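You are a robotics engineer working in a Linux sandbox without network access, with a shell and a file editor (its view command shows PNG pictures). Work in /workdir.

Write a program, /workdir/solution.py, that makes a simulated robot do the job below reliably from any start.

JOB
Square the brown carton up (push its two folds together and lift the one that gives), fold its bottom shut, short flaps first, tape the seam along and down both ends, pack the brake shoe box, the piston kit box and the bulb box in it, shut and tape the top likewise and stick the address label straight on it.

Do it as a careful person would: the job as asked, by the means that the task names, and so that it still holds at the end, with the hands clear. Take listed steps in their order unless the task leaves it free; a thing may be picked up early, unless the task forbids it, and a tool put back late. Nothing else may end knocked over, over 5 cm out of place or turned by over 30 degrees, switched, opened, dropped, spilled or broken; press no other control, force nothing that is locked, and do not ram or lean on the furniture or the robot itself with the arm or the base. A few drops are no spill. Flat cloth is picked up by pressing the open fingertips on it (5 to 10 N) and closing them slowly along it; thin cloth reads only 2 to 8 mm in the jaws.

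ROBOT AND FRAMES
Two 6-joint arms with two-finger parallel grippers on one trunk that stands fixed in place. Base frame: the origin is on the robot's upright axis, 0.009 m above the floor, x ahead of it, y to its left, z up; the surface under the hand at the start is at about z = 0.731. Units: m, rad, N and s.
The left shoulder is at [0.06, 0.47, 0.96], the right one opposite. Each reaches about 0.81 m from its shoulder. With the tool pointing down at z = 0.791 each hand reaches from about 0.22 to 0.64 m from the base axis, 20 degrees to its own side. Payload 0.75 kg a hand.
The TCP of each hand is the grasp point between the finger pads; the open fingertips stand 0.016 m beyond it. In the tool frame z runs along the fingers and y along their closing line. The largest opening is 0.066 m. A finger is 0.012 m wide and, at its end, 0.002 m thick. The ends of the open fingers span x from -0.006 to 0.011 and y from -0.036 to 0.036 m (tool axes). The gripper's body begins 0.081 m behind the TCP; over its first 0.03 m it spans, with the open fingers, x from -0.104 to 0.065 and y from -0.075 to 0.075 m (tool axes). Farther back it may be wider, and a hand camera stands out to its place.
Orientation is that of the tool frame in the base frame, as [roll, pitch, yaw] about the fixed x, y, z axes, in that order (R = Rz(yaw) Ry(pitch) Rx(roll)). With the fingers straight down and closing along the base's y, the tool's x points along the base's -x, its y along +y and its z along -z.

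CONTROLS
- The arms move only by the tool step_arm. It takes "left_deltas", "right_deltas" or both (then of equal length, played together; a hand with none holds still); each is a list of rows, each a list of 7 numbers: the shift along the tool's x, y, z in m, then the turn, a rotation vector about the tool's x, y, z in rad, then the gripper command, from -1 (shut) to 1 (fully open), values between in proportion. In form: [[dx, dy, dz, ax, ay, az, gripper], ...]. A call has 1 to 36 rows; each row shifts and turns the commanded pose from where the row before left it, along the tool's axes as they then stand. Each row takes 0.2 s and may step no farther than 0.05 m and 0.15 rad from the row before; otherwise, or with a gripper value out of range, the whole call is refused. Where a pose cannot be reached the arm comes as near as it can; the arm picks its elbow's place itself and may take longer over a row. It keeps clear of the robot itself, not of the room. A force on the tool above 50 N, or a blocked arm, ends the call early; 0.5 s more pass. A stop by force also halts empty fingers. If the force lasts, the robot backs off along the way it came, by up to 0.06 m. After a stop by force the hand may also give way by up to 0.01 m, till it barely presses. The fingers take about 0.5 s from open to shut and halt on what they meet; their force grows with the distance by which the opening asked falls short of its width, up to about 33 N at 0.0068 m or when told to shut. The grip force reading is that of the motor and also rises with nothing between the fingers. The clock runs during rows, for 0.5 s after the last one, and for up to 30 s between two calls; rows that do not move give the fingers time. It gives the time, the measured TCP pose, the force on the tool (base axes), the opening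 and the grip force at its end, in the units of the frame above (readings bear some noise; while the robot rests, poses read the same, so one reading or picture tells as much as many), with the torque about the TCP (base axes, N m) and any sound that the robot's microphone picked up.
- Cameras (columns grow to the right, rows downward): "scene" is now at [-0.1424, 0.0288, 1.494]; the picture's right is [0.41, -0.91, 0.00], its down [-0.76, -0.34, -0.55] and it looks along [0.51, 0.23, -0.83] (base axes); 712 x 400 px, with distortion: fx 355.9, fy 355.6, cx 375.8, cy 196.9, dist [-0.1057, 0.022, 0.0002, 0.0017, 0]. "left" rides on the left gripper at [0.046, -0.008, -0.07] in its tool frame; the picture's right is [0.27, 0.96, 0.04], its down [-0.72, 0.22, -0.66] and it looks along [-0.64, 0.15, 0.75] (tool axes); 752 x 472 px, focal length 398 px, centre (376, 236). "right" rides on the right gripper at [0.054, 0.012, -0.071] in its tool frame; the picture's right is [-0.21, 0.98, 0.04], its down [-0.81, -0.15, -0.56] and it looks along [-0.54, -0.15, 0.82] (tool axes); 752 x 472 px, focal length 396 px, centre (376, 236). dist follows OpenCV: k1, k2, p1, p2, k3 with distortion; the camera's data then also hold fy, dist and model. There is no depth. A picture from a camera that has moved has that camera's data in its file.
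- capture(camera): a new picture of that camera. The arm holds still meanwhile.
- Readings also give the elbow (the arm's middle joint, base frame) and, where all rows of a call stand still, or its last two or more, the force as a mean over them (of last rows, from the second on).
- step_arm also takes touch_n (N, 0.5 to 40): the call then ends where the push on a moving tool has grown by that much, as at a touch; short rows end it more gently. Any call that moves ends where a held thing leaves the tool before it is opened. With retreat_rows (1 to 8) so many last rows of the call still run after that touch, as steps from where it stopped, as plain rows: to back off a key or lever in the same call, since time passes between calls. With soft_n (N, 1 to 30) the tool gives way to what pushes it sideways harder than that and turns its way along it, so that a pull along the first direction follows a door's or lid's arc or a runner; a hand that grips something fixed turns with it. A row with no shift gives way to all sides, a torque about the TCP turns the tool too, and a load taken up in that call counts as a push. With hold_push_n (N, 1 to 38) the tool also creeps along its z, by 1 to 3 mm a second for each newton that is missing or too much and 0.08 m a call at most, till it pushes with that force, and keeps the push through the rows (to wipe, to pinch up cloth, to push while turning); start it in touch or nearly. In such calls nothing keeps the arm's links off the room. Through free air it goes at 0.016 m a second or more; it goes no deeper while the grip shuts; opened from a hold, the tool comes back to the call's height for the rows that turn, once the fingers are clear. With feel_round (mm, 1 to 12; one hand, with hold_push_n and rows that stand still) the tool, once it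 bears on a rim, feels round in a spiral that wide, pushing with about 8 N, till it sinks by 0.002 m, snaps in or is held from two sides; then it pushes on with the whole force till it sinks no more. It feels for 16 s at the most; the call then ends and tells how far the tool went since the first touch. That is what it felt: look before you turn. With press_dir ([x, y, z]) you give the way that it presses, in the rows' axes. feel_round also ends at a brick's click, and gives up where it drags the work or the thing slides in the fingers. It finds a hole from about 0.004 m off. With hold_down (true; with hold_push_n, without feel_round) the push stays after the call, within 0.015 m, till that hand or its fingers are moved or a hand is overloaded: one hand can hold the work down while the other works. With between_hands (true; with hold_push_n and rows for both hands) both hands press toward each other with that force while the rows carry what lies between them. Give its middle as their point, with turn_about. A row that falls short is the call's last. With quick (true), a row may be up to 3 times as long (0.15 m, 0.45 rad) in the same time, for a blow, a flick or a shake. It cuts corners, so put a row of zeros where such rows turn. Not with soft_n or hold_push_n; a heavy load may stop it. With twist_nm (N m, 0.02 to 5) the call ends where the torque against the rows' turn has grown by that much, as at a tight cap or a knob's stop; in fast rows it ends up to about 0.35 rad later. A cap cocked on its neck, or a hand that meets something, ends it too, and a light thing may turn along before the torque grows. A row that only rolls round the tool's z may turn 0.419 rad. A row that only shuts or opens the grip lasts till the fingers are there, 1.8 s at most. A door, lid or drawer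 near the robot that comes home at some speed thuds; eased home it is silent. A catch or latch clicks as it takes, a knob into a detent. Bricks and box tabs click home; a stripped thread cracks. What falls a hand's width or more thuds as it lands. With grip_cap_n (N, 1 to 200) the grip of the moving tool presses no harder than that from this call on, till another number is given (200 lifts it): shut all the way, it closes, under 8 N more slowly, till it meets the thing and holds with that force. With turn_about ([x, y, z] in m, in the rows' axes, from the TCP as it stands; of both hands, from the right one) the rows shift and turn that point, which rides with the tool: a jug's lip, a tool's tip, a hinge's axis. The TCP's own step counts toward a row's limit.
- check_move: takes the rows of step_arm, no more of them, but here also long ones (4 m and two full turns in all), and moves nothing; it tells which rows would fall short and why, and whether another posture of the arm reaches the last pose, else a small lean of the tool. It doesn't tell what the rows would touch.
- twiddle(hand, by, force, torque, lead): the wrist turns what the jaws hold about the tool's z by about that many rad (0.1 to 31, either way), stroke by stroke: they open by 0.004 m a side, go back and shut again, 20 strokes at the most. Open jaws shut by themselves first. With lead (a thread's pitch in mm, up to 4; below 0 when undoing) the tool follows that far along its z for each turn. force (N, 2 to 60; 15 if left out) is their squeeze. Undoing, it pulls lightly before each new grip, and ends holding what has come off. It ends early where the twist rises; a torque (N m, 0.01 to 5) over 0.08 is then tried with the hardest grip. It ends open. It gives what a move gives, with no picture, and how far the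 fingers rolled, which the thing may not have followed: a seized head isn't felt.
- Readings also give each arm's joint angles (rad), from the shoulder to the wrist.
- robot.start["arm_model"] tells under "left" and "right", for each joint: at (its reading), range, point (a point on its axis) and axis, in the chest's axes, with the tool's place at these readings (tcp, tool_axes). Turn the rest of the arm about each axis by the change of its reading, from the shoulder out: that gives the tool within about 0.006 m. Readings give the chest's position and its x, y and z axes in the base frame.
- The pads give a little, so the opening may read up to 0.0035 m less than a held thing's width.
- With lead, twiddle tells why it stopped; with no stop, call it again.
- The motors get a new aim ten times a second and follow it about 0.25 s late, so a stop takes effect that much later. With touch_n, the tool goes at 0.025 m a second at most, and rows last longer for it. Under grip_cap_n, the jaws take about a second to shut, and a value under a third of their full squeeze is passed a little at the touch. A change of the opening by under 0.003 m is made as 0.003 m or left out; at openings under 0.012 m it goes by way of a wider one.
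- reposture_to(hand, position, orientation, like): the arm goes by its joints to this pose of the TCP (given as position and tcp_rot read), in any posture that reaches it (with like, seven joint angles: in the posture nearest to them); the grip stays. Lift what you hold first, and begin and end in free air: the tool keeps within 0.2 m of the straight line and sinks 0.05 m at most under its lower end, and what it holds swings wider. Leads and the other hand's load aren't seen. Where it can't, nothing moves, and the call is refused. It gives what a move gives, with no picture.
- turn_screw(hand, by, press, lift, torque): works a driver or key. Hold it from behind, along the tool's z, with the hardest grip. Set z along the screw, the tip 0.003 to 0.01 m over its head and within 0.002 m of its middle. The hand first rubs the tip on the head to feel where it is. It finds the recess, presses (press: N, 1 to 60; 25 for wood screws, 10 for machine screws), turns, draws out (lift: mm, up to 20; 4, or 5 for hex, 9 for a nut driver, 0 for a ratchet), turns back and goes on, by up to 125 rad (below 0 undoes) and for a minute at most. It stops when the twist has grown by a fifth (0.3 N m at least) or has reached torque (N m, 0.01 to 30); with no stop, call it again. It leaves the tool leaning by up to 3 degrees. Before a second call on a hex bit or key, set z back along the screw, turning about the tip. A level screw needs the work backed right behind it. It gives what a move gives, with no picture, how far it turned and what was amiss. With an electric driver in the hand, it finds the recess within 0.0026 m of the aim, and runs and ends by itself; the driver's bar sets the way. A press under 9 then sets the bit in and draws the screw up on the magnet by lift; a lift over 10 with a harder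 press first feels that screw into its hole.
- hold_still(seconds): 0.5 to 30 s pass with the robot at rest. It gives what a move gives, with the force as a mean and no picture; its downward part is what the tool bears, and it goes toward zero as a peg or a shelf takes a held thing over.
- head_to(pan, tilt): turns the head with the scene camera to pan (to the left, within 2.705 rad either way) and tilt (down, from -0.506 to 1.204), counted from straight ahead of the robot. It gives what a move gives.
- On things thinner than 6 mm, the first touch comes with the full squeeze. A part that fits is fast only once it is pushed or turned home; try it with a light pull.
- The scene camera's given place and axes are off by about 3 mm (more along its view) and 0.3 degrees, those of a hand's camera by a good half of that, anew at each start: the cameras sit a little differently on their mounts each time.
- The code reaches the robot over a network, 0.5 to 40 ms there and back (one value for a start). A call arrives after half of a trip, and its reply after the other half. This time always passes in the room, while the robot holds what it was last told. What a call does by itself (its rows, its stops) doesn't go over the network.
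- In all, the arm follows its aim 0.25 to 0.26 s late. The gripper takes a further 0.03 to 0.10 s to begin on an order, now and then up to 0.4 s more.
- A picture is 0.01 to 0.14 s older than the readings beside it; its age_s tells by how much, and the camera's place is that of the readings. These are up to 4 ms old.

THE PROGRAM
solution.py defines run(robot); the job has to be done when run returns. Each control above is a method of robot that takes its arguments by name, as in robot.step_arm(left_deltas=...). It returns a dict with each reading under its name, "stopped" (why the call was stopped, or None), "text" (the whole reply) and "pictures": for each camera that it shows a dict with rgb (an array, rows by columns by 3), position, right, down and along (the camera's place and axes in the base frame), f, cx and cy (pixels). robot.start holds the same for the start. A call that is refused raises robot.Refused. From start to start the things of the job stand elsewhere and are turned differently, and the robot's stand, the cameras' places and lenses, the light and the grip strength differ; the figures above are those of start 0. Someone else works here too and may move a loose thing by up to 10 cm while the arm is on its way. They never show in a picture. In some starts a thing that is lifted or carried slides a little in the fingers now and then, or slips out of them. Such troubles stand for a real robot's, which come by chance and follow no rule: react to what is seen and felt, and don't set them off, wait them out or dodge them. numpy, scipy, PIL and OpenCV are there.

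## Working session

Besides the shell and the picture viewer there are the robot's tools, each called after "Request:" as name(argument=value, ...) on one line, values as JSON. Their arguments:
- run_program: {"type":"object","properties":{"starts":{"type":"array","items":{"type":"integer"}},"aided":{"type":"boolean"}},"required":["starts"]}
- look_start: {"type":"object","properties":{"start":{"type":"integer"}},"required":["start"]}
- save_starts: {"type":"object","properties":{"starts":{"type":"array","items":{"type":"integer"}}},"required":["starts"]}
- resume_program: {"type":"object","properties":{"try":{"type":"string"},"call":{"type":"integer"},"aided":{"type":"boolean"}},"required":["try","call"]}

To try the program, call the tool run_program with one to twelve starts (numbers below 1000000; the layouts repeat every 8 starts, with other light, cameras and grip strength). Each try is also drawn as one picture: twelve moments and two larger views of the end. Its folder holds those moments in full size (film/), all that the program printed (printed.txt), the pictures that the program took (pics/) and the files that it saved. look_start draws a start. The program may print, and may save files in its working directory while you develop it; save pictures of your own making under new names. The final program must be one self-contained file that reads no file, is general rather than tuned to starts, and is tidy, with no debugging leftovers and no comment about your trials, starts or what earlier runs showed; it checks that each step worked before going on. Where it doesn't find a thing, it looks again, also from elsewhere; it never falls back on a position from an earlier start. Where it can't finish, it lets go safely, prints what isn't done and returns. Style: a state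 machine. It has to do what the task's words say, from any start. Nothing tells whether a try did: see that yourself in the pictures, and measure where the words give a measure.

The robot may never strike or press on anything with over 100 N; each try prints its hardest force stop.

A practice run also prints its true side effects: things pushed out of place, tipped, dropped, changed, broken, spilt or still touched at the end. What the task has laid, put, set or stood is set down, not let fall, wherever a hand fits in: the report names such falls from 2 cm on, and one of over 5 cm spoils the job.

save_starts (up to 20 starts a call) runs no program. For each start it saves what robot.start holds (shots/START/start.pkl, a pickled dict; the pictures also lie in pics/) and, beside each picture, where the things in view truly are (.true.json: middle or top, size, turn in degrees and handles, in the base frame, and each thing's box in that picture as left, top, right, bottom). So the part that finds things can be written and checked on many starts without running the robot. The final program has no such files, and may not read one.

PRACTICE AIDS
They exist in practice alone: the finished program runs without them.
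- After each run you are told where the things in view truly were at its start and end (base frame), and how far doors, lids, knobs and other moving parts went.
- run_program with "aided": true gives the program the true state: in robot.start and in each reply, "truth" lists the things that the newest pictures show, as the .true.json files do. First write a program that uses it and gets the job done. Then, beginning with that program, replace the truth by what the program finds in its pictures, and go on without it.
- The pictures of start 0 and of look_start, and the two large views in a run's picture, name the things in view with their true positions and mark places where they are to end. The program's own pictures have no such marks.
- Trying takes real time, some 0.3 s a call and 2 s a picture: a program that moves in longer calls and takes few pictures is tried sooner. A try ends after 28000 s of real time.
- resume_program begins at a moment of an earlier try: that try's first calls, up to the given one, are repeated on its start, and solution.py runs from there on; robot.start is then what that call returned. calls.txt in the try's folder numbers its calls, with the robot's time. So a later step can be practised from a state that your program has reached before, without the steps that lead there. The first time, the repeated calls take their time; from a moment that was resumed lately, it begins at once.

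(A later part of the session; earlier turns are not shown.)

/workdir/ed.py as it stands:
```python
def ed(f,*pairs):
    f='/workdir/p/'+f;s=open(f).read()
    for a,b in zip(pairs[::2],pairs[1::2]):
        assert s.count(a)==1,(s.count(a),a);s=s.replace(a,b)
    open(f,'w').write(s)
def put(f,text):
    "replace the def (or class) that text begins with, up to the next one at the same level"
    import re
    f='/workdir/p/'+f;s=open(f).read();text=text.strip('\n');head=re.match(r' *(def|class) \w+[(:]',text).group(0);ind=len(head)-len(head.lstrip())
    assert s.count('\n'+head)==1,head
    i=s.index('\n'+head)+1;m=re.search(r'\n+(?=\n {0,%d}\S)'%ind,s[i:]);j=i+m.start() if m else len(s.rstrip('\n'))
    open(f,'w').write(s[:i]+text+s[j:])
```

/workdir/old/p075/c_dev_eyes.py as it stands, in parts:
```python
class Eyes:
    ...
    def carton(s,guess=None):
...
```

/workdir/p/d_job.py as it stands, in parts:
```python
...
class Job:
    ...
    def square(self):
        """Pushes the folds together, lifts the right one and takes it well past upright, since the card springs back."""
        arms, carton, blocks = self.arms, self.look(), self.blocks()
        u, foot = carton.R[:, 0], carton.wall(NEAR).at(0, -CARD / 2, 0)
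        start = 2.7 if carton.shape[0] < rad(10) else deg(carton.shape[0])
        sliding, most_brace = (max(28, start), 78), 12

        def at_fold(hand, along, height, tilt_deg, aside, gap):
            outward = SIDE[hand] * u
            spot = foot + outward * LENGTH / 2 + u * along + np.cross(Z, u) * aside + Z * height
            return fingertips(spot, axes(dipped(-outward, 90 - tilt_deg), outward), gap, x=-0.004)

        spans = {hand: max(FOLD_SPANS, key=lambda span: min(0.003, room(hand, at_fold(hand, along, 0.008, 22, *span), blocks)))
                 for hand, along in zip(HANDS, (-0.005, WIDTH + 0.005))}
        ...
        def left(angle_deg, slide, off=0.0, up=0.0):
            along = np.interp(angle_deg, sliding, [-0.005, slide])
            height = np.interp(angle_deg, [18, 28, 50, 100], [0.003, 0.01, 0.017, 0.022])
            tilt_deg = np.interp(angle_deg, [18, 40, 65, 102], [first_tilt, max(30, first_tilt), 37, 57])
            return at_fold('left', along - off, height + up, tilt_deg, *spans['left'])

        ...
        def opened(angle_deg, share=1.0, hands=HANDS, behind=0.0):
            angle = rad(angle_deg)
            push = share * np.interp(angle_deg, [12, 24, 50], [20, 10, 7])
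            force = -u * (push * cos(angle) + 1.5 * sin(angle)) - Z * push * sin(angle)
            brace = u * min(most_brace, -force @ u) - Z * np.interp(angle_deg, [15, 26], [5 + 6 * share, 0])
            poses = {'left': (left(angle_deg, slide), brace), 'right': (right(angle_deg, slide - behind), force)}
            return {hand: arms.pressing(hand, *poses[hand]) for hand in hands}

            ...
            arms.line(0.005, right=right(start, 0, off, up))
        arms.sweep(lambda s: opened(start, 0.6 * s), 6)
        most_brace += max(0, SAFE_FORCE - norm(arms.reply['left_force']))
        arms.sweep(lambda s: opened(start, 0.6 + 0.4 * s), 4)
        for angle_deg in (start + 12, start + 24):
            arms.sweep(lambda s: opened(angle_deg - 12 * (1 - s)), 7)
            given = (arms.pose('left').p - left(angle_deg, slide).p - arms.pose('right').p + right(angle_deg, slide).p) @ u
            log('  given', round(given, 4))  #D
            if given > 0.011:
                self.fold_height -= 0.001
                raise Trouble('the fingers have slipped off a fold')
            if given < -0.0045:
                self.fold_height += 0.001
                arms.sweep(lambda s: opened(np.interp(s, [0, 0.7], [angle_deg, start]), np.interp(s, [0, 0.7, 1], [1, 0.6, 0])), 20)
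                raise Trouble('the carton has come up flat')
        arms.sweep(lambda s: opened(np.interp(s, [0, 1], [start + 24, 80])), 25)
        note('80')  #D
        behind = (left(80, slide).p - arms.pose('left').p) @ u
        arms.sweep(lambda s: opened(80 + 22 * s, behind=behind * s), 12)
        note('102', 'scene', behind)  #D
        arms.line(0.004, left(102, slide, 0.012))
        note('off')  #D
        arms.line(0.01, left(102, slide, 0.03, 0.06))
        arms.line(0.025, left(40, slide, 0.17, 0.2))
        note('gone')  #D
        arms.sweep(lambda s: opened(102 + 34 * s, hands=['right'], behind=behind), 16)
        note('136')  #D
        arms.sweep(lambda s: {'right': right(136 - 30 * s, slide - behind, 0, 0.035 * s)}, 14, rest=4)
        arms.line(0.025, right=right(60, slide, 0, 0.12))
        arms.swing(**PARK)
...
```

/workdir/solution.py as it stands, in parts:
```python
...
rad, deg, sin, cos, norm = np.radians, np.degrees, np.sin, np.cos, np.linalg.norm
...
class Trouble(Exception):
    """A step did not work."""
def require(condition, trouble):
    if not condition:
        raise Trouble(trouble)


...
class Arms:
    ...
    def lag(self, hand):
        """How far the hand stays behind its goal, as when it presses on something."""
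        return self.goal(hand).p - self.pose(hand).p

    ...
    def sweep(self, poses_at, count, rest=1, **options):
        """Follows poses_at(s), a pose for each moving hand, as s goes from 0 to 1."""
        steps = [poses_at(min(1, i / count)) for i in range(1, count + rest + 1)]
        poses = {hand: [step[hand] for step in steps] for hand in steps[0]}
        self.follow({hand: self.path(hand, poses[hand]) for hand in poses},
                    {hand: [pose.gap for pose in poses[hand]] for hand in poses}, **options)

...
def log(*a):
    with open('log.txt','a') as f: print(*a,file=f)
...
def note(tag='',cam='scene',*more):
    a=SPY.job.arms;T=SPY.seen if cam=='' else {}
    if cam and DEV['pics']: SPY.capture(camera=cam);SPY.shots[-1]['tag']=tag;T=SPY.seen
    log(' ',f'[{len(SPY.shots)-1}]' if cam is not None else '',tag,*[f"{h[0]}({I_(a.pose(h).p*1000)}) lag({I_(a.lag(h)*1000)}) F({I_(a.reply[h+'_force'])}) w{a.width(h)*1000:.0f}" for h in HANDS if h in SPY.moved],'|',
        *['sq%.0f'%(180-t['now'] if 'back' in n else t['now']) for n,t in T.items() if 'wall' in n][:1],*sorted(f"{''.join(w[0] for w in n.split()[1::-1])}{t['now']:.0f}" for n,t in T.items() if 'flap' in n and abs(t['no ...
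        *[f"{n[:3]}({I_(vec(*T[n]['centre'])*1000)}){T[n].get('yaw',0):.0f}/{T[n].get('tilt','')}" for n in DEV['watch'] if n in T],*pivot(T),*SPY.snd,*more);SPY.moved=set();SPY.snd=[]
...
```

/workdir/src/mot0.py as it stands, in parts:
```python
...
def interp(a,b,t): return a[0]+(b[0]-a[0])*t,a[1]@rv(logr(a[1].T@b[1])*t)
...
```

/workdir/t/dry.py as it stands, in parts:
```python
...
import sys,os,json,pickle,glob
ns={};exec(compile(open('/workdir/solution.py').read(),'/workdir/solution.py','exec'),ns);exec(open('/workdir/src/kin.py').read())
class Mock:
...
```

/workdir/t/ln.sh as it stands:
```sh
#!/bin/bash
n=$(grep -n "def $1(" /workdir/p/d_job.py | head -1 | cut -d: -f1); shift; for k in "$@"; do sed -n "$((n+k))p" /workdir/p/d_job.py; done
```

```bash
cd /workdir && cat > /tmp/e.py <<'E'
from ed import *
ed('d_job.py',
"        start = 2.7 if carton.shape[0] < rad(10) else deg(carton.shape[0])\n","        start = max(2, round(deg(carton.shape[0]))) + 0.7\n",
"(max(28, start), 78), 12","(max(34, start), 78), 12",
"[18, 28, 50, 100], [0.003, 0.01, 0.017, 0.022]","[18, 34, 50, 100], [0.003, 0.014, 0.017, 0.022]",
"[18, 40, 65, 102], [first_tilt","[20, 44, 65, 102], [first_tilt",
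"""        note('102', 'scene', behind)  #D
""","""        note('102', 'scene', behind)  #D
        require(arms.lag('right')[2] < -0.0025, 'the right fingers have slid down the wall')
""")
E
python3 - < /tmp/e.py; ./mk2 -q -t 6 -stop stand; python3 - <<'E'
s=open('/workdir/solution.py').read()
a="        arms.sweep(lambda s: opened(np.interp(s, [0, 1], [start + 24, 80])), 25)\n"
assert a in s
s=s.replace(a,"        if self.troubles['square']==0:\n            arms.sweep(lambda s: opened(start+24+15*s), 7);raise Trouble('forced')\n"+a)
b="        require(arms.lag('right')[2] < -0.0025"
s=s.replace(b,"        require(self.troubles['square']!=1,'forced')\n"+b)
open('/workdir/solution.py','w').write(s)
E
```

```text
built 2047 lines
```

Request:
run_program(starts=[3049,3062,3068,3002], aided=true)

```text
start 3049: the program ran to its end; ended at 239 s after 132 calls; force stops 0; side effects: none; picture: runs/177_start3049/film.png
truly, at the start (base frame, m): brake shoe box middle [0.297, 0.317, 0.769], turned -70.0 degrees; brown carton inside top [0.302, 0.033, 0.827], turned -64.0 degrees; piston kit box middle [0.38, 0.297, 0.77], turned -79.0 degrees; bulb box middle [0.448, 0.305, 0.767], turned -91.0 degrees; address label middle [0.546, 0.308, 0.824], turned -106.0 degrees; brown carton back wall middle [0.408, -0.082, 0.759], turned to 178.0 degrees (shut 90.0, open 0.0); brown carton back bottom flap middle [0.328, -0.121, 0.759], turned to 0.0 degrees (shut 90.0, open 0.0); brown carton front bottom flap middle [0.262, 0.014, 0.75], turned to 0.0 degrees (shut 90.0, open 0.0); brown carton left wall middle [0.326, 0.084, 0.757], turned to 2.0 degrees (shut 90.0, open 0.0); brown carton back top flap middle [0.488, -0.042, 0.759], turned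 to 0.0 degrees (shut 90.0, open 0.0); brown carton left bottom flap middle [0.25, 0.047, 0.757], turned to 0.0 degrees (shut 90.0, open 0.0); brown carton front top flap middle [0.422, 0.092, 0.75], turned to 0.0 degrees (shut 90.0, open 0.0); brown carton left top flap middle [0.403, 0.122, 0.757], turned to 0.0 degrees (shut 90.0, open 0.0); carton leaflet middle [0.689, -0.02, 0.881], turned -89.0 degrees; label feeder middle [0.571, 0.301, 0.786], turned -106.0 degrees; red tape gun middle [0.474, -0.348, 0.777], turned 41.0 degrees
truly, at the end (base frame, m): brown carton middle [0.389, -0.044, 0.75], turned -64.0 degrees; brake shoe box middle [0.297, 0.317, 0.769], turned -70.0 degrees; brown carton inside top [0.349, -0.064, 0.827], turned -64.0 degrees; piston kit box middle [0.38, 0.297, 0.77], turned -79.0 degrees; bulb box middle [0.448, 0.305, 0.767], turned -91.0 degrees; address label middle [0.546, 0.308, 0.824], turned -106.0 degrees; brown carton back bottom flap middle [0.322, -0.11, 0.901], turned to 0.0 degrees (shut 90.0, open 0.0); brown carton right bottom flap middle [0.367, -0.195, 0.825], turned to -0.1 degrees (shut 90.0, open 0.0); brown carton back wall middle [0.401, -0.071, 0.901], turned to 101.4 degrees (shut 90.0, open 0.0); brown carton right wall middle [0.444, -0.158, 0.825], turned to 78.6 degrees (shut 90.0, open 0.0); red tape gun middle [0.474, -0.348, 0.777], turned 41.0 degrees; brown carton back top flap middle [0.481, -0.032, 0.901], turned to 0.1 degrees (shut 90.0, open 0.0); brown carton left top flap middle [0.423, 0.08, 0.826], turned to 0.0 degrees (shut 90.0, open 0.0); brown carton right top flap middle [0.52, -0.121, 0.825], turned to 0.0 degrees (shut 90.0, open 0.0); label feeder middle [0.571, 0.301, 0.786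], turned -106.0 degrees; brown carton left wall middle [0.346, 0.043, 0.826], turned to 78.6 degrees (shut 90.0, open 0.0)
truly, parts that move: brown carton back wall turns from 90 (shut) to 0 (open) degrees: 178 at the start, 45 to 178 on the way, 101.4 at the end; brown carton back bottom flap turns from 90 (shut) to 0 (open) degrees: 0 at the start, 0 to 0 on the way, 0 at the end; brown carton front bottom flap turns from 90 (shut) to 0 (open) degrees: 0 at the start, 0 to 0.3 on the way, 0.3 at the end; brown carton left wall turns from 90 (shut) to 0 (open) degrees: 2 at the start, 2 to 135 on the way, 78.6 at the end; brown carton back top flap turns from 90 (shut) to 0 (open) degrees: 0 at the start, 0 to 0.1 on the way, 0.1 at the end; brown carton left bottom flap turns from 90 (shut) to 0 (open) degrees: 0 at the start, 0 to 0 on the way, 0 at the end; brown carton front top flap turns from 90 (shut) to 0 (open) degrees: 0 at the start, 0 to 0.5 on the way, 0.4 at the end; brown carton left top flap turns from 90 (shut) to 0 (open) degrees: 0 at the start, 0 to 0 on the way, 0 at the end
square: forced
square: forced

start 3062: the program ran to its end; ended at 234 s after 127 calls; force stops 0; side effects: none; picture: runs/177_start3062/film.png
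truly, at the start (base frame, m): brake shoe box middle [0.476, 0.147, 0.758], turned 62.0 degrees; brown carton inside top [0.408, -0.094, 0.814], turned -105.0 degrees; piston kit box middle [0.391, 0.169, 0.759], turned 65.0 degrees; bulb box middle [0.555, 0.093, 0.756], turned -115.0 degrees; address label middle [0.657, 0.089, 0.81], turned -105.0 degrees; brown carton back wall middle [0.413, -0.25, 0.746], turned to 178.0 degrees (shut 90.0, open 0.0); brown carton back bottom flap middle [0.327, -0.227, 0.746], turned to 0.0 degrees (shut 90.0, open 0.0); brown carton back top flap middle [0.499, -0.272, 0.746], turned to 0.0 degrees (shut 90.0, open 0.0); brown carton front bottom flap middle [0.365, -0.082, 0.737], turned to 0.0 degrees (shut 90.0, open 0.0); brown carton left wall middle [0.46, -0.071, 0.744], turned to 2.0 degrees (shut 90.0, open 0.0); brown carton left bottom flap middle [0.378, -0.049, 0.744], turned to 0.0 degrees (shut 90.0, open 0.0); brown carton front top flap middle [0.537, -0.127, 0.737], turned to 0.0 degrees (shut 90.0, open 0.0); brown carton left top flap middle [0.542, -0.092, 0.744], turned to 0.0 degrees (shut 90.0, open 0.0); red tape gun middle [0.411, -0.478, 0.764], turned -29.0 degrees; carton leaflet middle [0.716, -0.252, 0.868], turned -105.0 degrees
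truly, at the end (base frame, m): brown carton middle [0.419, -0.151, 0.737], turned -106.0 degrees; brake shoe box middle [0.477, 0.164, 0.758], turned 64.0 degrees; brown carton inside top [0.376, -0.138, 0.814], turned -106.0 degrees; piston kit box middle [0.391, 0.169, 0.759], turned 65.0 degrees; bulb box middle [0.555, 0.093, 0.756], turned -115.0 degrees; address label middle [0.657, 0.089, 0.81], turned -105.0 degrees; brown carton back wall middle [0.411, -0.178, 0.888], turned to 101.2 degrees (shut 90.0, open 0.0); brown carton back bottom flap middle [0.325, -0.153, 0.888], turned to 0.0 degrees (shut 90.0, open 0.0); brown carton right wall middle [0.383, -0.272, 0.812], turned to 78.8 degrees (shut 90.0, open 0.0); brown carton back top flap middle [0.496, -0.204, 0.888], turned to 0.1 degrees (shut 90.0, open 0.0); brown carton right bottom flap middle [0.302, -0.248, 0.812], turned to -0.1 degrees (shut 90.0, open 0.0); brown carton right top flap middle [0.464, -0.296, 0.812], turned to -0.2 degrees (shut 90.0, open 0.0); red tape gun middle [0.411, -0.478, 0.764], turned -29.0 degrees; brown carton left wall middle [0.446, -0.057, 0.813], turned to 78.8 degrees (shut 90.0, open 0.0); brown carton left bottom flap middle [0.365, -0.033, 0.813], turned to 0.0 degrees (shut 90.0, open 0.0); brown carton front bottom flap middle [0.334, -0.125, 0.738], turned to 0.7 degrees (shut 90.0, open 0.0)
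truly, parts that move: brown carton back wall turns from 90 (shut) to 0 (open) degrees: 178 at the start, 45 to 178 on the way, 101.2 at the end; brown carton back bottom flap turns from 90 (shut) to 0 (open) degrees: 0 at the start, 0 to 0 on the way, 0 at the end; brown carton back top flap turns from 90 (shut) to 0 (open) degrees: 0 at the start, 0 to 0.1 on the way, 0.1 at the end; brown carton front bottom flap turns from 90 (shut) to 0 (open) degrees: 0 at the start, 0 to 0.7 on the way, 0.7 at the end; brown carton left wall turns from 90 (shut) to 0 (open) degrees: 2 at the start, 2 to 135 on the way, 78.8 at the end; brown carton left bottom flap turns from 90 (shut) to 0 (open) degrees: 0 at the start, 0 to 0 on the way, 0 at the end; brown carton front top flap turns from 90 (shut) to 0 (open) degrees: 0 at the start, 0 to 1.1 on the way, 1.1 at the end; brown carton left top flap turns from 90 (shut) to 0 (open) degrees: 0 at the start, 0 to 0 on the way, 0 at the end
square: forced
square: forced

start 3068: the program ran to its end; ended at 279 s after 153 calls; force stops 0; side effects: none; picture: runs/177_start3068/film.png
truly, at the start (base frame, m): brown carton middle [0.413, -0.099, 0.747], turned -83.0 degrees; brake shoe box middle [0.404, 0.141, 0.767], turned -93.0 degrees; brown carton inside top [0.369, -0.105, 0.824], turned -83.0 degrees; piston kit box middle [0.57, 0.072, 0.769], turned 48.0 degrees; bulb box middle [0.506, 0.171, 0.765], turned 95.0 degrees; address label middle [0.685, 0.166, 0.82], turned -104.0 degrees; brown carton left bottom flap middle [0.324, -0.075, 0.754], turned to 0.0 degrees (shut 90.0, open 0.0); brown carton front bottom flap middle [0.325, -0.11, 0.747], turned to 0.0 degrees (shut 90.0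, open 0.0); brown carton left wall middle [0.408, -0.064, 0.754], turned to 2.0 degrees (shut 90.0, open 0.0); brown carton back bottom flap middle [0.344, -0.259, 0.756], turned to 0.0 degrees (shut 90.0, open 0.0); brown carton back wall middle [0.432, -0.248, 0.756], turned to 178.0 degrees (shut 90.0, open 0.0); brown carton left top flap middle [0.493, -0.054, 0.754], turned to 0.0 degrees (shut 90.0, open 0.0); brown carton front top flap middle [0.501, -0.088, 0.747], turned to 0.0 degrees (shut 90.0, open 0.0); brown carton back top flap middle [0.52, -0.237, 0.756], turned to 0.0 degrees (shut 90.0, open 0.0); red tape gun middle [0.387, -0.441, 0.774], turned -45.0 degrees; carton leaflet middle [0.744, -0.191, 0.878], turned -105.0 degrees
truly, at the end (base frame, m): brown carton middle [0.445, -0.223, 0.747], turned -75.0 degrees; brake shoe box middle [0.404, 0.141, 0.767], turned -93.0 degrees; brown carton inside top [0.401, -0.234, 0.824], turned -75.0 degrees; piston kit box middle [0.57, 0.072, 0.769], turned 48.0 degrees; bulb box middle [0.506, 0.171, 0.765], turned 95.0 degrees; address label middle [0.685, 0.166, 0.82], turned -104.0 degrees; brown carton back bottom flap middle [0.367, -0.278, 0.897], turned to 0.1 degrees (shut 90.0, open 0.0); brown carton back wall middle [0.453, -0.256, 0.897], turned to 103.2 degrees (shut 90.0, open 0.0); brown carton right bottom flap middle [0.395, -0.368, 0.822], turned to 1.0 degrees (shut 90.0, open 0.0); brown carton back top flap middle [0.539, -0.233, 0.897], turned to 0.0 degrees (shut 90.0, open 0.0); brown carton right wall middle [0.477, -0.347, 0.822], turned to 76.8 degrees (shut 90.0, open 0.0); brown carton left bottom flap middle [0.338, -0.153, 0.822], turned to 0.1 degrees (shut 90.0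, open 0.0); red tape gun middle [0.388, -0.444, 0.774], turned -45.0 degrees; brown carton left wall middle [0.42, -0.131, 0.822], turned to 76.8 degrees (shut 90.0, open 0.0); brown carton front bottom flap middle [0.359, -0.245, 0.748], turned to 0.8 degrees (shut 90.0, open 0.0); brown carton left top flap middle [0.503, -0.11, 0.822], turned to 0.0 degrees (shut 90.0, open 0.0)
truly, parts that move: brown carton left bottom flap turns from 90 (shut) to 0 (open) degrees: 0 at the start, 0 to 0.1 on the way, 0.1 at the end; brown carton front bottom flap turns from 90 (shut) to 0 (open) degrees: 0 at the start, 0 to 1.1 on the way, 0.8 at the end; brown carton left wall turns from 90 (shut) to 0 (open) degrees: 2 at the start, 2 to 134.6 on the way, 76.8 at the end; brown carton back bottom flap turns from 90 (shut) to 0 (open) degrees: 0 at the start, 0 to 0.1 on the way, 0.1 at the end; brown carton back wall turns from 90 (shut) to 0 (open) degrees: 178 at the start, 45.4 to 178 on the way, 103.2 at the end; brown carton left top flap turns from 90 (shut) to 0 (open) degrees: 0 at the start, 0 to 0 on the way, 0 at the end; brown carton front top flap turns from 90 (shut) to 0 (open) degrees: 0 at the start, 0 to 0.7 on the way, 0.4 at the end; brown carton back top flap turns from 90 (shut) to 0 (open) degrees: 0 at the start, 0 to 0 on the way, 0 at the end
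square: forced
square: forced
square: the fingers have slipped off a fold

start 3002: the program ran to its end; ended at 240 s after 130 calls; force stops 0; side effects: none; picture: runs/177_start3002/film.png
truly, at the start (base frame, m): brown carton middle [0.442, -0.044, 0.735], turned -92.0 degrees; brake shoe box middle [0.481, 0.22, 0.755], turned -77.0 degrees; brown carton inside top [0.398, -0.042, 0.812], turned -92.0 degrees; piston kit box middle [0.571, 0.183, 0.756], turned -102.0 degrees; bulb box middle [0.65, 0.227, 0.753], turned -93.0 degrees; address label middle [0.742, 0.218, 0.809], turned -97.0 degrees; brown carton left bottom flap middle [0.359, -0.005, 0.742], turned to 0.0 degrees (shut 90.0, open 0.0); brown carton front bottom flap middle [0.353, -0.04, 0.735], turned to 0.0 degrees (shut 90.0, open 0.0); brown carton left wall middle [0.444, -0.009, 0.742], turned to 2.0 degrees (shut 90.0, open 0.0); brown carton back bottom flap middle [0.347, -0.19, 0.744], turned to 0.0 degrees (shut 90.0, open 0.0); brown carton back wall middle [0.436, -0.194, 0.744], turned to 178.0 degrees (shut 90.0, open 0.0); brown carton left top flap middle [0.528, -0.013, 0.742], turned to 0.0 degrees (shut 90.0, open 0.0); brown carton front top flap middle [0.531, -0.048, 0.735], turned to 0.0 degrees (shut 90.0, open 0.0); brown carton back top flap middle [0.524, -0.198, 0.744], turned to 0.0 degrees (shut 90.0, open 0.0)
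truly, at the end (base frame, m): brown carton middle [0.426, -0.158, 0.735], turned -94.0 degrees; brake shoe box middle [0.481, 0.22, 0.755], turned -77.0 degrees; brown carton inside top [0.382, -0.155, 0.812], turned -94.0 degrees; piston kit box middle [0.571, 0.183, 0.756], turned -102.0 degrees; bulb box middle [0.65, 0.227, 0.753], turned -93.0 degrees; address label middle [0.742, 0.218, 0.809], turned -97.0 degrees; brown carton back bottom flap middle [0.336, -0.178, 0.887], turned to 0.1 degrees (shut 90.0, open 0.0); brown carton back wall middle [0.425, -0.184, 0.887], turned to 100.3 degrees (shut 90.0, open 0.0); brown carton right bottom flap middle [0.333, -0.277, 0.81], turned to -0.1 degrees (shut 90.0, open 0.0); brown carton right wall middle [0.418, -0.282, 0.811], turned to 79.7 degrees (shut 90.0, open 0.0); brown carton back top flap middle [0.513, -0.19, 0.886], turned to 0.1 degrees (shut 90.0, open 0.0); brown carton left bottom flap middle [0.348, -0.054, 0.811], turned to 0.0 degrees (shut 90.0, open 0.0); brown carton front bottom flap middle [0.338, -0.152, 0.736], turned to 0.5 degrees (shut 90.0, open 0.0); red tape gun middle [0.534, -0.427, 0.762], turned -30.0 degrees; brown carton left wall middle [0.433, -0.059, 0.811], turned to 79.7 degrees (shut 90.0, open 0.0)
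truly, parts that move: brown carton left bottom flap turns from 90 (shut) to 0 (open) degrees: 0 at the start, 0 to 0 on the way, 0 at the end; brown carton front bottom flap turns from 90 (shut) to 0 (open) degrees: 0 at the start, 0 to 0.5 on the way, 0.5 at the end; brown carton left wall turns from 90 (shut) to 0 (open) degrees: 2 at the start, 2 to 135 on the way, 79.7 at the end; brown carton back bottom flap turns from 90 (shut) to 0 (open) degrees: 0 at the start, 0 to 0.1 on the way, 0.1 at the end; brown carton back wall turns from 90 (shut) to 0 (open) degrees: 178 at the start, 45 to 178 on the way, 100.3 at the end; brown carton left top flap turns from 90 (shut) to 0 (open) degrees: 0 at the start, 0 to 0.1 on the way, 0.1 at the end; brown carton front top flap turns from 90 (shut) to 0 (open) degrees: 0 at the start, 0 to 0.9 on the way, 0.9 at the end; brown carton back top flap turns from 90 (shut) to 0 (open) degrees: 0 at the start, 0 to 0.1 on the way, 0.1 at the end
square: forced
square: forced
```

```bash
cd /workdir && n=$(ls runs | tail -1 | cut -c1-3); for d in runs/${n}_*; do echo $d; grep -A90 "== 1 square" $d/log.txt | grep "given\|TROUBLE\|STOP\|look carto\|\] 102\|\] 136" | grep -v "confirm\|by(0,0,0)" | sed 's/ l([^|]* r(/ r(/' | cut -c1-150; done
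```

```text
runs/177_start3002
  given -0.0005
  given -0.0018
  [25] TROUBLE forced r(453,-284,848) lag(-4,8,-1) F(-2,-8,-2) w20 |
  [26] look carto(437,-136,746,-92) by(-7,-15,1) 8,-1,8,0,-1,2 1.00 r(330,-350,1122) lag(0,0,-2) F(9,3,6) w20 | sq8 bro(434,-60,735)-92/0
  given -0.0012
  given -0.0014
  [28] 102 r(423,-201,902) lag(-2,-2,-9) F(-7,-6,6) w36 | 0.0037638765773560937
  [28] TROUBLE forced |
  [29] look carto(423,-192,789,-94) by(-14,-56,-2) 44,1,2,2,-1,2 0.82 r(330,-348,1123) lag(0,-2,-3) F(9,3,5) w36 | sq44 bro(423,-136,735)-94/0
  given 0.0051
  given 0.001
  [31] 102 r(405,-278,902) lag(-1,-4,-7) F(-9,-4,5) w36 | 0.0014074924613540717
  [31] 136 r(413,-205,863) lag(0,-1,-10) F(-10,-10,9) w36 |
  [32] look carto(427,-172,810,-94) by(5,19,0) 81,3,4,-4,-1,2 0.94 r(329,-349,1122) lag(1,-1,-2) F(2,-1,-6) w36 | sq80 bro(426,-158,735)-94/0
runs/177_start3049
  given 0.0018
  given 0.0008
  [27] TROUBLE forced r(448,-166,864) lag(-8,11,-1) F(2,-6,-4) w53 |
  [28] look carto(381,-23,763,-64) by(3,-5,0) 8,15,6,1,1,1 0.93 r(330,-351,1120) lag(0,1,0) F(8,2,6) w53 | sq8
  given 0.0023
  given 0.0001
  [30] 102 r(412,-87,917) lag(-2,1,-8) F(-8,-9,6) w53 | 0.0013525897200883468
  [30] TROUBLE forced |
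  [31] look carto(406,-81,804,-65) by(25,-59,-1) 42,1,1,1,-2,2 0.83 r(329,-352,1119) lag(1,2,1) F(9,3,5) w53 | sq43 bro(379,-27,750)-65/0
  given 0.0054
  given 0.0023
  [33] 102 r(452,-159,915) lag(-1,0,-6) F(-9,-8,4) w36 | 0.0002668704370556432
  [33] 136 r(422,-89,876) lag(1,-2,-6) F(-11,-12,5) w36 |
  [34] look carto(397,-63,827,-64) by(-9,18,0) 79,3,3,0,-1,3 0.97 r(331,-349,1120) lag(-1,-1,0) F(8,2,5) w36 | sq79 bro(389,-44,750)-64/0
runs/177_start3062
  [22] look carto(438,-177,742,-104) by(-1,0,0) 2,3,1,0,2,2 1.00 | sq2
  given 0.0002
  given -0.0004
  [23] TROUBLE forced r(387,-333,851) lag(-1,6,0) F(0,-6,-3) w36 |
  [24] look carto(421,-198,748,-105) by(-17,-21,-1) 7,2,8,0,2,2 0.99 r(329,-349,1121) lag(1,-1,-1) F(1,0,-6) w36 | sq7
  given -0.0001
  given 0.0002
  [26] 102 r(418,-245,905) lag(-2,-2,-8) F(-7,-4,7) w36 | 0.003166978133560405
  [26] TROUBLE forced |
  [27] look carto(397,-238,790,-107) by(-24,-40,-1) 43,3,2,1,0,3 0.89 r(329,-351,1120) lag(1,1,0) F(8,3,4) w36 | sq43 bro(408,-186,737)-107/0
  given 0.0067
  given 0.0027
  [29] 102 r(396,-268,904) lag(0,-1,-7) F(-6,-6,8) w36 | 0.0012873865514407832
  [29] 136 r(419,-194,865) lag(2,-3,-9) F(-9,-6,12) w36 |
  [30] look carto(418,-163,813,-107) by(22,75,0) 80,5,2,1,-1,3 0.82 r(329,-349,1121) lag(1,-1,-1) F(-6,-3,-5) w36 | sq79 bro(419,-151,737)-106/0
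runs/177_start3068
  given 0.002
  given 0.0014
  [23] TROUBLE forced r(459,-338,861) lag(-3,8,-1) F(0,-5,-3) w20 |
  [24] look carto(423,-194,761,-81) by(1,-17,2) 8,0,9,0,1,2 0.99 r(329,-351,1120) lag(1,1,0) F(8,3,3) w20 | sq8 bro(412,-118,747)-81/0
  given 0.0024
  given 0.0023
  [26] 102 r(453,-274,913) lag(-2,1,-5) F(-6,-6,4) w20 | -0.0004941667906573952
  [26] TROUBLE forced |
  [27] look carto(451,-284,800,-78) by(29,-90,3) 43,3,2,-13,1,1 0.85 r(329,-352,1120) lag(1,2,0) F(8,2,4) w20 | sq42 bro(441,-226,747)-78/0
  given 0.0117
  [29] TROUBLE the fingers have slipped off a fold r(500,-434,882) lag(1,3,0) F(1,-2,-6) w20 |
  [30] look carto(457,-284,803,-76) by(5,0,2) 45,2,0,-6,1,0 0.86 r(328,-350,1121) lag(2,0,-1) F(7,1,5) w20 | sq46 bro(445,-229,747)-76/0
  given 0.0096
  given 0.0039
  [32] 102 r(488,-352,913) lag(1,3,-6) F(3,-2,2) w20 | 0.0014148611867047453
  [32] 136 r(471,-270,873) lag(2,-7,-5) F(-10,-2,6) w20 |
  [33] look carto(447,-244,823,-76) by(-10,41,0) 77,3,4,0,0,-1 0.90 r(328,-350,1121) lag(2,0,-1) F(7,2,4) w20 | sq77 bro(445,-223,747)-75/0
```

```bash
cd /workdir && cat > /tmp/e.py <<'E'
from ed import *
ed('d_job.py',"if given > 0.011:","if given > 0.016:")
E
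python3 - < /tmp/e.py; grep -h " laid " runs/176_*/log.txt | cut -c1-44 | tr '\n' ';'; echo; ./mk2 -final; rm -rf old/p178; cp -r p old/p178; cp solution.py old/solution178.py; awk 'length>140' solution.py | wc -l; grep -c "#D\|log(\|note(" solution.py; python3 -c "import ast;ast.parse(open('solution.py').read())"
```

```text
  laid -3,1,0 -0.1559676969890001 1.0;  laid -2,0,0 0.1557075923338518 1.0;  laid -4,1,0 -0.209239991650305 1.0;  laid -5,-1,0 -0.09155791004711097 1.0;  laid -4,2,0 0.20283322456138175 1.0;  laid -6,1,0 0.17498304829101932 1.0;  laid 0,-2,0 -0.8746762071297552 1.0;
built 1903 lines
0
0
```

Request:
run_program(starts=[140,141,142,143,144,145,146,147,148,149,150,151])

```text
start 140: the program ran to its end; ended at 1195 s after 596 calls; force stops 0; side effects: none; picture: runs/178_start140/film.png
truly, at the start (base frame, m): brown carton middle [0.413, -0.099, 0.747], turned -83.0 degrees; brake shoe box middle [0.404, 0.141, 0.767], turned -93.0 degrees; brown carton inside top [0.369, -0.105, 0.824], turned -83.0 degrees; piston kit box middle [0.57, 0.072, 0.769], turned 48.0 degrees; bulb box middle [0.506, 0.172, 0.765], turned 95.0 degrees; address label middle [0.685, 0.166, 0.82], turned -104.0 degrees; brown carton front bottom flap middle [0.325, -0.11, 0.747], turned to 0.0 degrees (shut 90.0, open 0.0); brown carton left bottom flap middle [0.324, -0.075, 0.754], turned to 0.0 degrees (shut 90.0, open 0.0); brown carton back bottom flap middle [0.344, -0.259, 0.756], turned to 0.0 degrees (shut 90.0, open 0.0); brown carton left wall middle [0.408, -0.064, 0.754], turned to 2.0 degrees (shut 90.0, open 0.0); brown carton back wall middle [0.432, -0.248, 0.756], turned to 178.0 degrees (shut 90.0, open 0.0);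 brown carton left top flap middle [0.493, -0.053, 0.754], turned to 0.0 degrees (shut 90.0, open 0.0); brown carton front top flap middle [0.501, -0.088, 0.747], turned to 0.0 degrees (shut 90.0, open 0.0); brown carton back top flap middle [0.52, -0.236, 0.756], turned to 0.0 degrees (shut 90.0, open 0.0); red tape gun middle [0.388, -0.441, 0.774], turned -45.0 degrees; label feeder middle [0.71, 0.16, 0.783], turned -104.0 degrees
truly, at the end (base frame, m): brown carton middle [0.475, -0.068, 0.798], turned -56.0 degrees; address label middle [0.435, -0.097, 0.85], turned -145.0 degrees; brown carton right top flap middle [0.453, -0.171, 0.844], turned to 90.0 degrees (shut 90.0, open 0.0); brown carton back top flap middle [0.378, -0.132, 0.848], turned to 90.2 degrees (shut 90.0, open 0.0); red tape gun middle [0.385, -0.438, 0.774], turned -44.0 degrees; brown carton back wall middle [0.347, -0.153, 0.798], turned to 89.5 degrees (shut 90.0, open 0.0); brown carton right wall middle [0.474, -0.203, 0.798], turned to 90.5 degrees (shut 90.0, open 0.0); brown carton front top flap middle [0.443, -0.089, 0.848], turned to 90.3 degrees (shut 90.0, open 0.0); brown carton left top flap middle [0.369, -0.05, 0.844], turned to 90.0 degrees (shut 90.0, open 0.0)
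truly, parts that move: brown carton front bottom flap turns from 90 (shut) to 0 (open) degrees: 0 at the start, -0.1 to 90.3 on the way, 90 at the end; brown carton left bottom flap turns from 90 (shut) to 0 (open) degrees: 0 at the start, -0.2 to 128.7 on the way, 89.8 at the end; brown carton back bottom flap turns from 90 (shut) to 0 (open) degrees: 0 at the start, 0 to 90.3 on the way, 90 at the end; brown carton left wall turns from 90 (shut) to 0 (open) degrees: 2 at the start, 2 to 135 on the way, 90.5 at the end; brown carton back wall turns from 90 (shut) to 0 (open) degrees: 178 at the start, 45 to 178 on the way, 89.5 at the end; brown carton left top flap turns from 90 (shut) to 0 (open) degrees: 0 at the start, 0 to 120.9 on the way, 90 at the end; brown carton front top flap turns from 90 (shut) to 0 (open) degrees: 0 at the start, -0.6 to 90.3 on the way, 90.3 at the end; brown carton back top flap turns from 90 (shut) to 0 (open) degrees: 0 at the start, -2.2 to 90.3 on the way, 90.2 at the end

start 141: the program ran to its end; ended at 1310 s after 647 calls; force stops 0; side effects: none; picture: runs/178_start141/film.png
truly, at the start (base frame, m): brown carton middle [0.446, -0.056, 0.748], turned -101.0 degrees; brake shoe box middle [0.664, 0.099, 0.766], turned 97.0 degrees; brown carton inside top [0.402, -0.047, 0.825], turned -101.0 degrees; piston kit box middle [0.432, 0.139, 0.768], turned 97.0 degrees; bulb box middle [0.569, 0.195, 0.764], turned -89.0 degrees; address label middle [0.741, 0.217, 0.822], turned -128.0 degrees; brown carton back bottom flap middle [0.329, -0.185, 0.757], turned to 0.0 degrees (shut 90.0, open 0.0); brown carton front bottom flap middle [0.359, -0.038, 0.748], turned to 0.0 degrees (shut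 90.0, open 0.0); brown carton left bottom flap middle [0.369, -0.005, 0.755], turned to 0.0 degrees (shut 90.0, open 0.0); brown carton back wall middle [0.416, -0.203, 0.757], turned to 178.0 degrees (shut 90.0, open 0.0); brown carton left wall middle [0.453, -0.022, 0.755], turned to 2.0 degrees (shut 90.0, open 0.0); brown carton back top flap middle [0.503, -0.22, 0.757], turned to 0.0 degrees (shut 90.0, open 0.0); brown carton left top flap middle [0.536, -0.038, 0.755], turned to 0.0 degrees (shut 90.0, open 0.0); brown carton front top flap middle [0.533, -0.074, 0.748], turned to 0.0 degrees (shut 90.0, open 0.0)
truly, at the end (base frame, m): brown carton middle [0.488, -0.068, 0.799], turned -58.0 degrees; address label middle [0.445, -0.096, 0.851], turned -148.0 degrees; brown carton right top flap middle [0.461, -0.173, 0.846], turned to 90.0 degrees (shut 90.0, open 0.0); brown carton back top flap middle [0.391, -0.132, 0.85], turned to 90.2 degrees (shut 90.0, open 0.0); brown carton back wall middle [0.359, -0.152, 0.799], turned to 91.4 degrees (shut 90.0, open 0.0); brown carton right wall middle [0.482, -0.205, 0.799], turned to 88.6 degrees (shut 90.0, open 0.0); red tape gun middle [0.482, -0.438, 0.776], turned 28.0 degrees; brown carton front top flap middle [0.455, -0.088, 0.849], turned to 90.3 degrees (shut 90.0, open 0.0); brown carton left top flap middle [0.385, -0.047, 0.846], turned to 90.0 degrees (shut 90.0, open 0.0)
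truly, parts that move: brown carton back bottom flap turns from 90 (shut) to 0 (open) degrees: 0 at the start, 0 to 90.3 on the way, 90 at the end; brown carton front bottom flap turns from 90 (shut) to 0 (open) degrees: 0 at the start, -0.6 to 90.3 on the way, 90 at the end; brown carton left bottom flap turns from 90 (shut) to 0 (open) degrees: 0 at the start, 0 to 129.6 on the way, 89.8 at the end; brown carton back wall turns from 90 (shut) to 0 (open) degrees: 178 at the start, 45 to 178 on the way, 91.4 at the end; brown carton left wall turns from 90 (shut) to 0 (open) degrees: 2 at the start, 2 to 135 on the way, 88.6 at the end; brown carton back top flap turns from 90 (shut) to 0 (open) degrees: 0 at the start, -1.2 to 90.4 on the way, 90.2 at the end; brown carton left top flap turns from 90 (shut) to 0 (open) degrees: 0 at the start, 0 to 121.6 on the way, 90 at the end; brown carton front top flap turns from 90 (shut) to 0 (open) degrees: 0 at the start, -1.5 to 90.3 on the way, 90.3 at the end
fetch_box: stopped in row 5 (left hand): the held thing left the tool; the commanded pose is now the measured one
fetch_box: stopped in row 9 (left hand): the held thing left the tool; the commanded pose is now the measured one

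start 142: the program ran to its end; ended at 1237 s after 594 calls; force stops 0; side effects: none; picture: runs/178_start142/film.png
truly, at the start (base frame, m): brake shoe box middle [0.476, 0.147, 0.758], turned 62.0 degrees; brown carton inside top [0.408, -0.094, 0.814], turned -105.0 degrees; piston kit box middle [0.391, 0.169, 0.759], turned 65.0 degrees; bulb box middle [0.555, 0.093, 0.756], turned -115.0 degrees; address label middle [0.657, 0.089, 0.81], turned -105.0 degrees; brown carton back bottom flap middle [0.327, -0.227, 0.746], turned to 0.0 degrees (shut 90.0, open 0.0); brown carton front bottom flap middle [0.365, -0.082, 0.737], turned to 0.0 degrees (shut 90.0, open 0.0); brown carton left bottom flap middle [0.378, -0.049, 0.744], turned to 0.0 degrees (shut 90.0, open 0.0); brown carton back wall middle [0.413, -0.25, 0.746], turned to 178.0 degrees (shut 90.0, open 0.0); brown carton left wall middle [0.46, -0.071, 0.744], turned to 2.0 degrees (shut 90.0, open 0.0); brown carton back top flap middle [0.499, -0.272, 0.746], turned to 0.0 degrees (shut 90.0, open 0.0); brown carton front top flap middle [0.537, -0.127, 0.737], turned to 0.0 degrees (shut 90.0, open 0.0); brown carton left top flap middle [0.542, -0.092, 0.744], turned to 0.0 degrees (shut 90.0, open 0.0)
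truly, at the end (base frame, m): address label middle [0.436, -0.102, 0.84], turned -148.0 degrees; brown carton right top flap middle [0.454, -0.178, 0.834], turned to 90.0 degrees (shut 90.0, open 0.0); brown carton back top flap middle [0.383, -0.135, 0.838], turned to 90.2 degrees (shut 90.0, open 0.0); brown carton back wall middle [0.35, -0.155, 0.788], turned to 90.2 degrees (shut 90.0, open 0.0); brown carton right wall middle [0.474, -0.21, 0.788], turned to 89.8 degrees (shut 90.0, open 0.0); red tape gun middle [0.406, -0.476, 0.764], turned -29.0 degrees; brown carton front top flap middle [0.449, -0.095, 0.838], turned to 90.3 degrees (shut 90.0, open 0.0); brown carton left top flap middle [0.377, -0.052, 0.834], turned to 90.0 degrees (shut 90.0, open 0.0)
truly, parts that move: brown carton back bottom flap turns from 90 (shut) to 0 (open) degrees: 0 at the start, 0 to 90.3 on the way, 90 at the end; brown carton front bottom flap turns from 90 (shut) to 0 (open) degrees: 0 at the start, 0 to 90.3 on the way, 90 at the end; brown carton left bottom flap turns from 90 (shut) to 0 (open) degrees: 0 at the start, -0.1 to 128.7 on the way, 89.8 at the end; brown carton back wall turns from 90 (shut) to 0 (open) degrees: 178 at the start, 45 to 178 on the way, 90.2 at the end; brown carton left wall turns from 90 (shut) to 0 (open) degrees: 2 at the start, 2 to 135 on the way, 89.8 at the end; brown carton back top flap turns from 90 (shut) to 0 (open) degrees: 0 at the start, -2.4 to 90.3 on the way, 90.2 at the end; brown carton front top flap turns from 90 (shut) to 0 (open) degrees: 0 at the start, -1 to 90.3 on the way, 90.3 at the end; brown carton left top flap turns from 90 (shut) to 0 (open) degrees: 0 at the start, 0 to 121.4 on the way, 90 at the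 end

start 143: the program ran to its end; ended at 1225 s after 597 calls; force stops 0; side effects: none; picture: runs/178_start143/film.png
truly, at the start (base frame, m): brown carton middle [0.45, -0.101, 0.735], turned -104.0 degrees; brake shoe box middle [0.383, 0.111, 0.753], turned -89.0 degrees; brown carton inside top [0.406, -0.091, 0.812], turned -104.0 degrees; piston kit box middle [0.535, 0.115, 0.755], turned 61.0 degrees; bulb box middle [0.459, 0.134, 0.751], turned 67.0 degrees; address label middle [0.654, 0.095, 0.808], turned -104.0 degrees; brown carton back bottom flap middle [0.327, -0.225, 0.744], turned to 0.0 degrees (shut 90.0, open 0.0); brown carton back wall middle [0.413, -0.247, 0.744], turned to 178.0 degrees (shut 90.0, open 0.0); brown carton front bottom flap middle [0.363, -0.08, 0.735], turned to 0.0 degrees (shut 90.0, open 0.0); brown carton left bottom flap middle [0.376, -0.047, 0.742], turned to 0.0 degrees (shut 90.0, open 0.0); brown carton left wall middle [0.458, -0.067, 0.742], turned to 2.0 degrees (shut 90.0, open 0.0); brown carton back top flap middle [0.499, -0.269, 0.744], turned to 0.0 degrees (shut 90.0, open 0.0); brown carton front top flap middle [0.536, -0.123, 0.735], turned to 0.0 degrees (shut 90.0, open 0.0); brown carton left top flap middle [0.54, -0.088, 0.742], turned to 0.0 degrees (shut 90.0, open 0.0); carton leaflet middle [0.716, -0.246, 0.866], turned -104.0 degrees; red tape gun middle [0.411, -0.495, 0.762], turned -112.0 degrees
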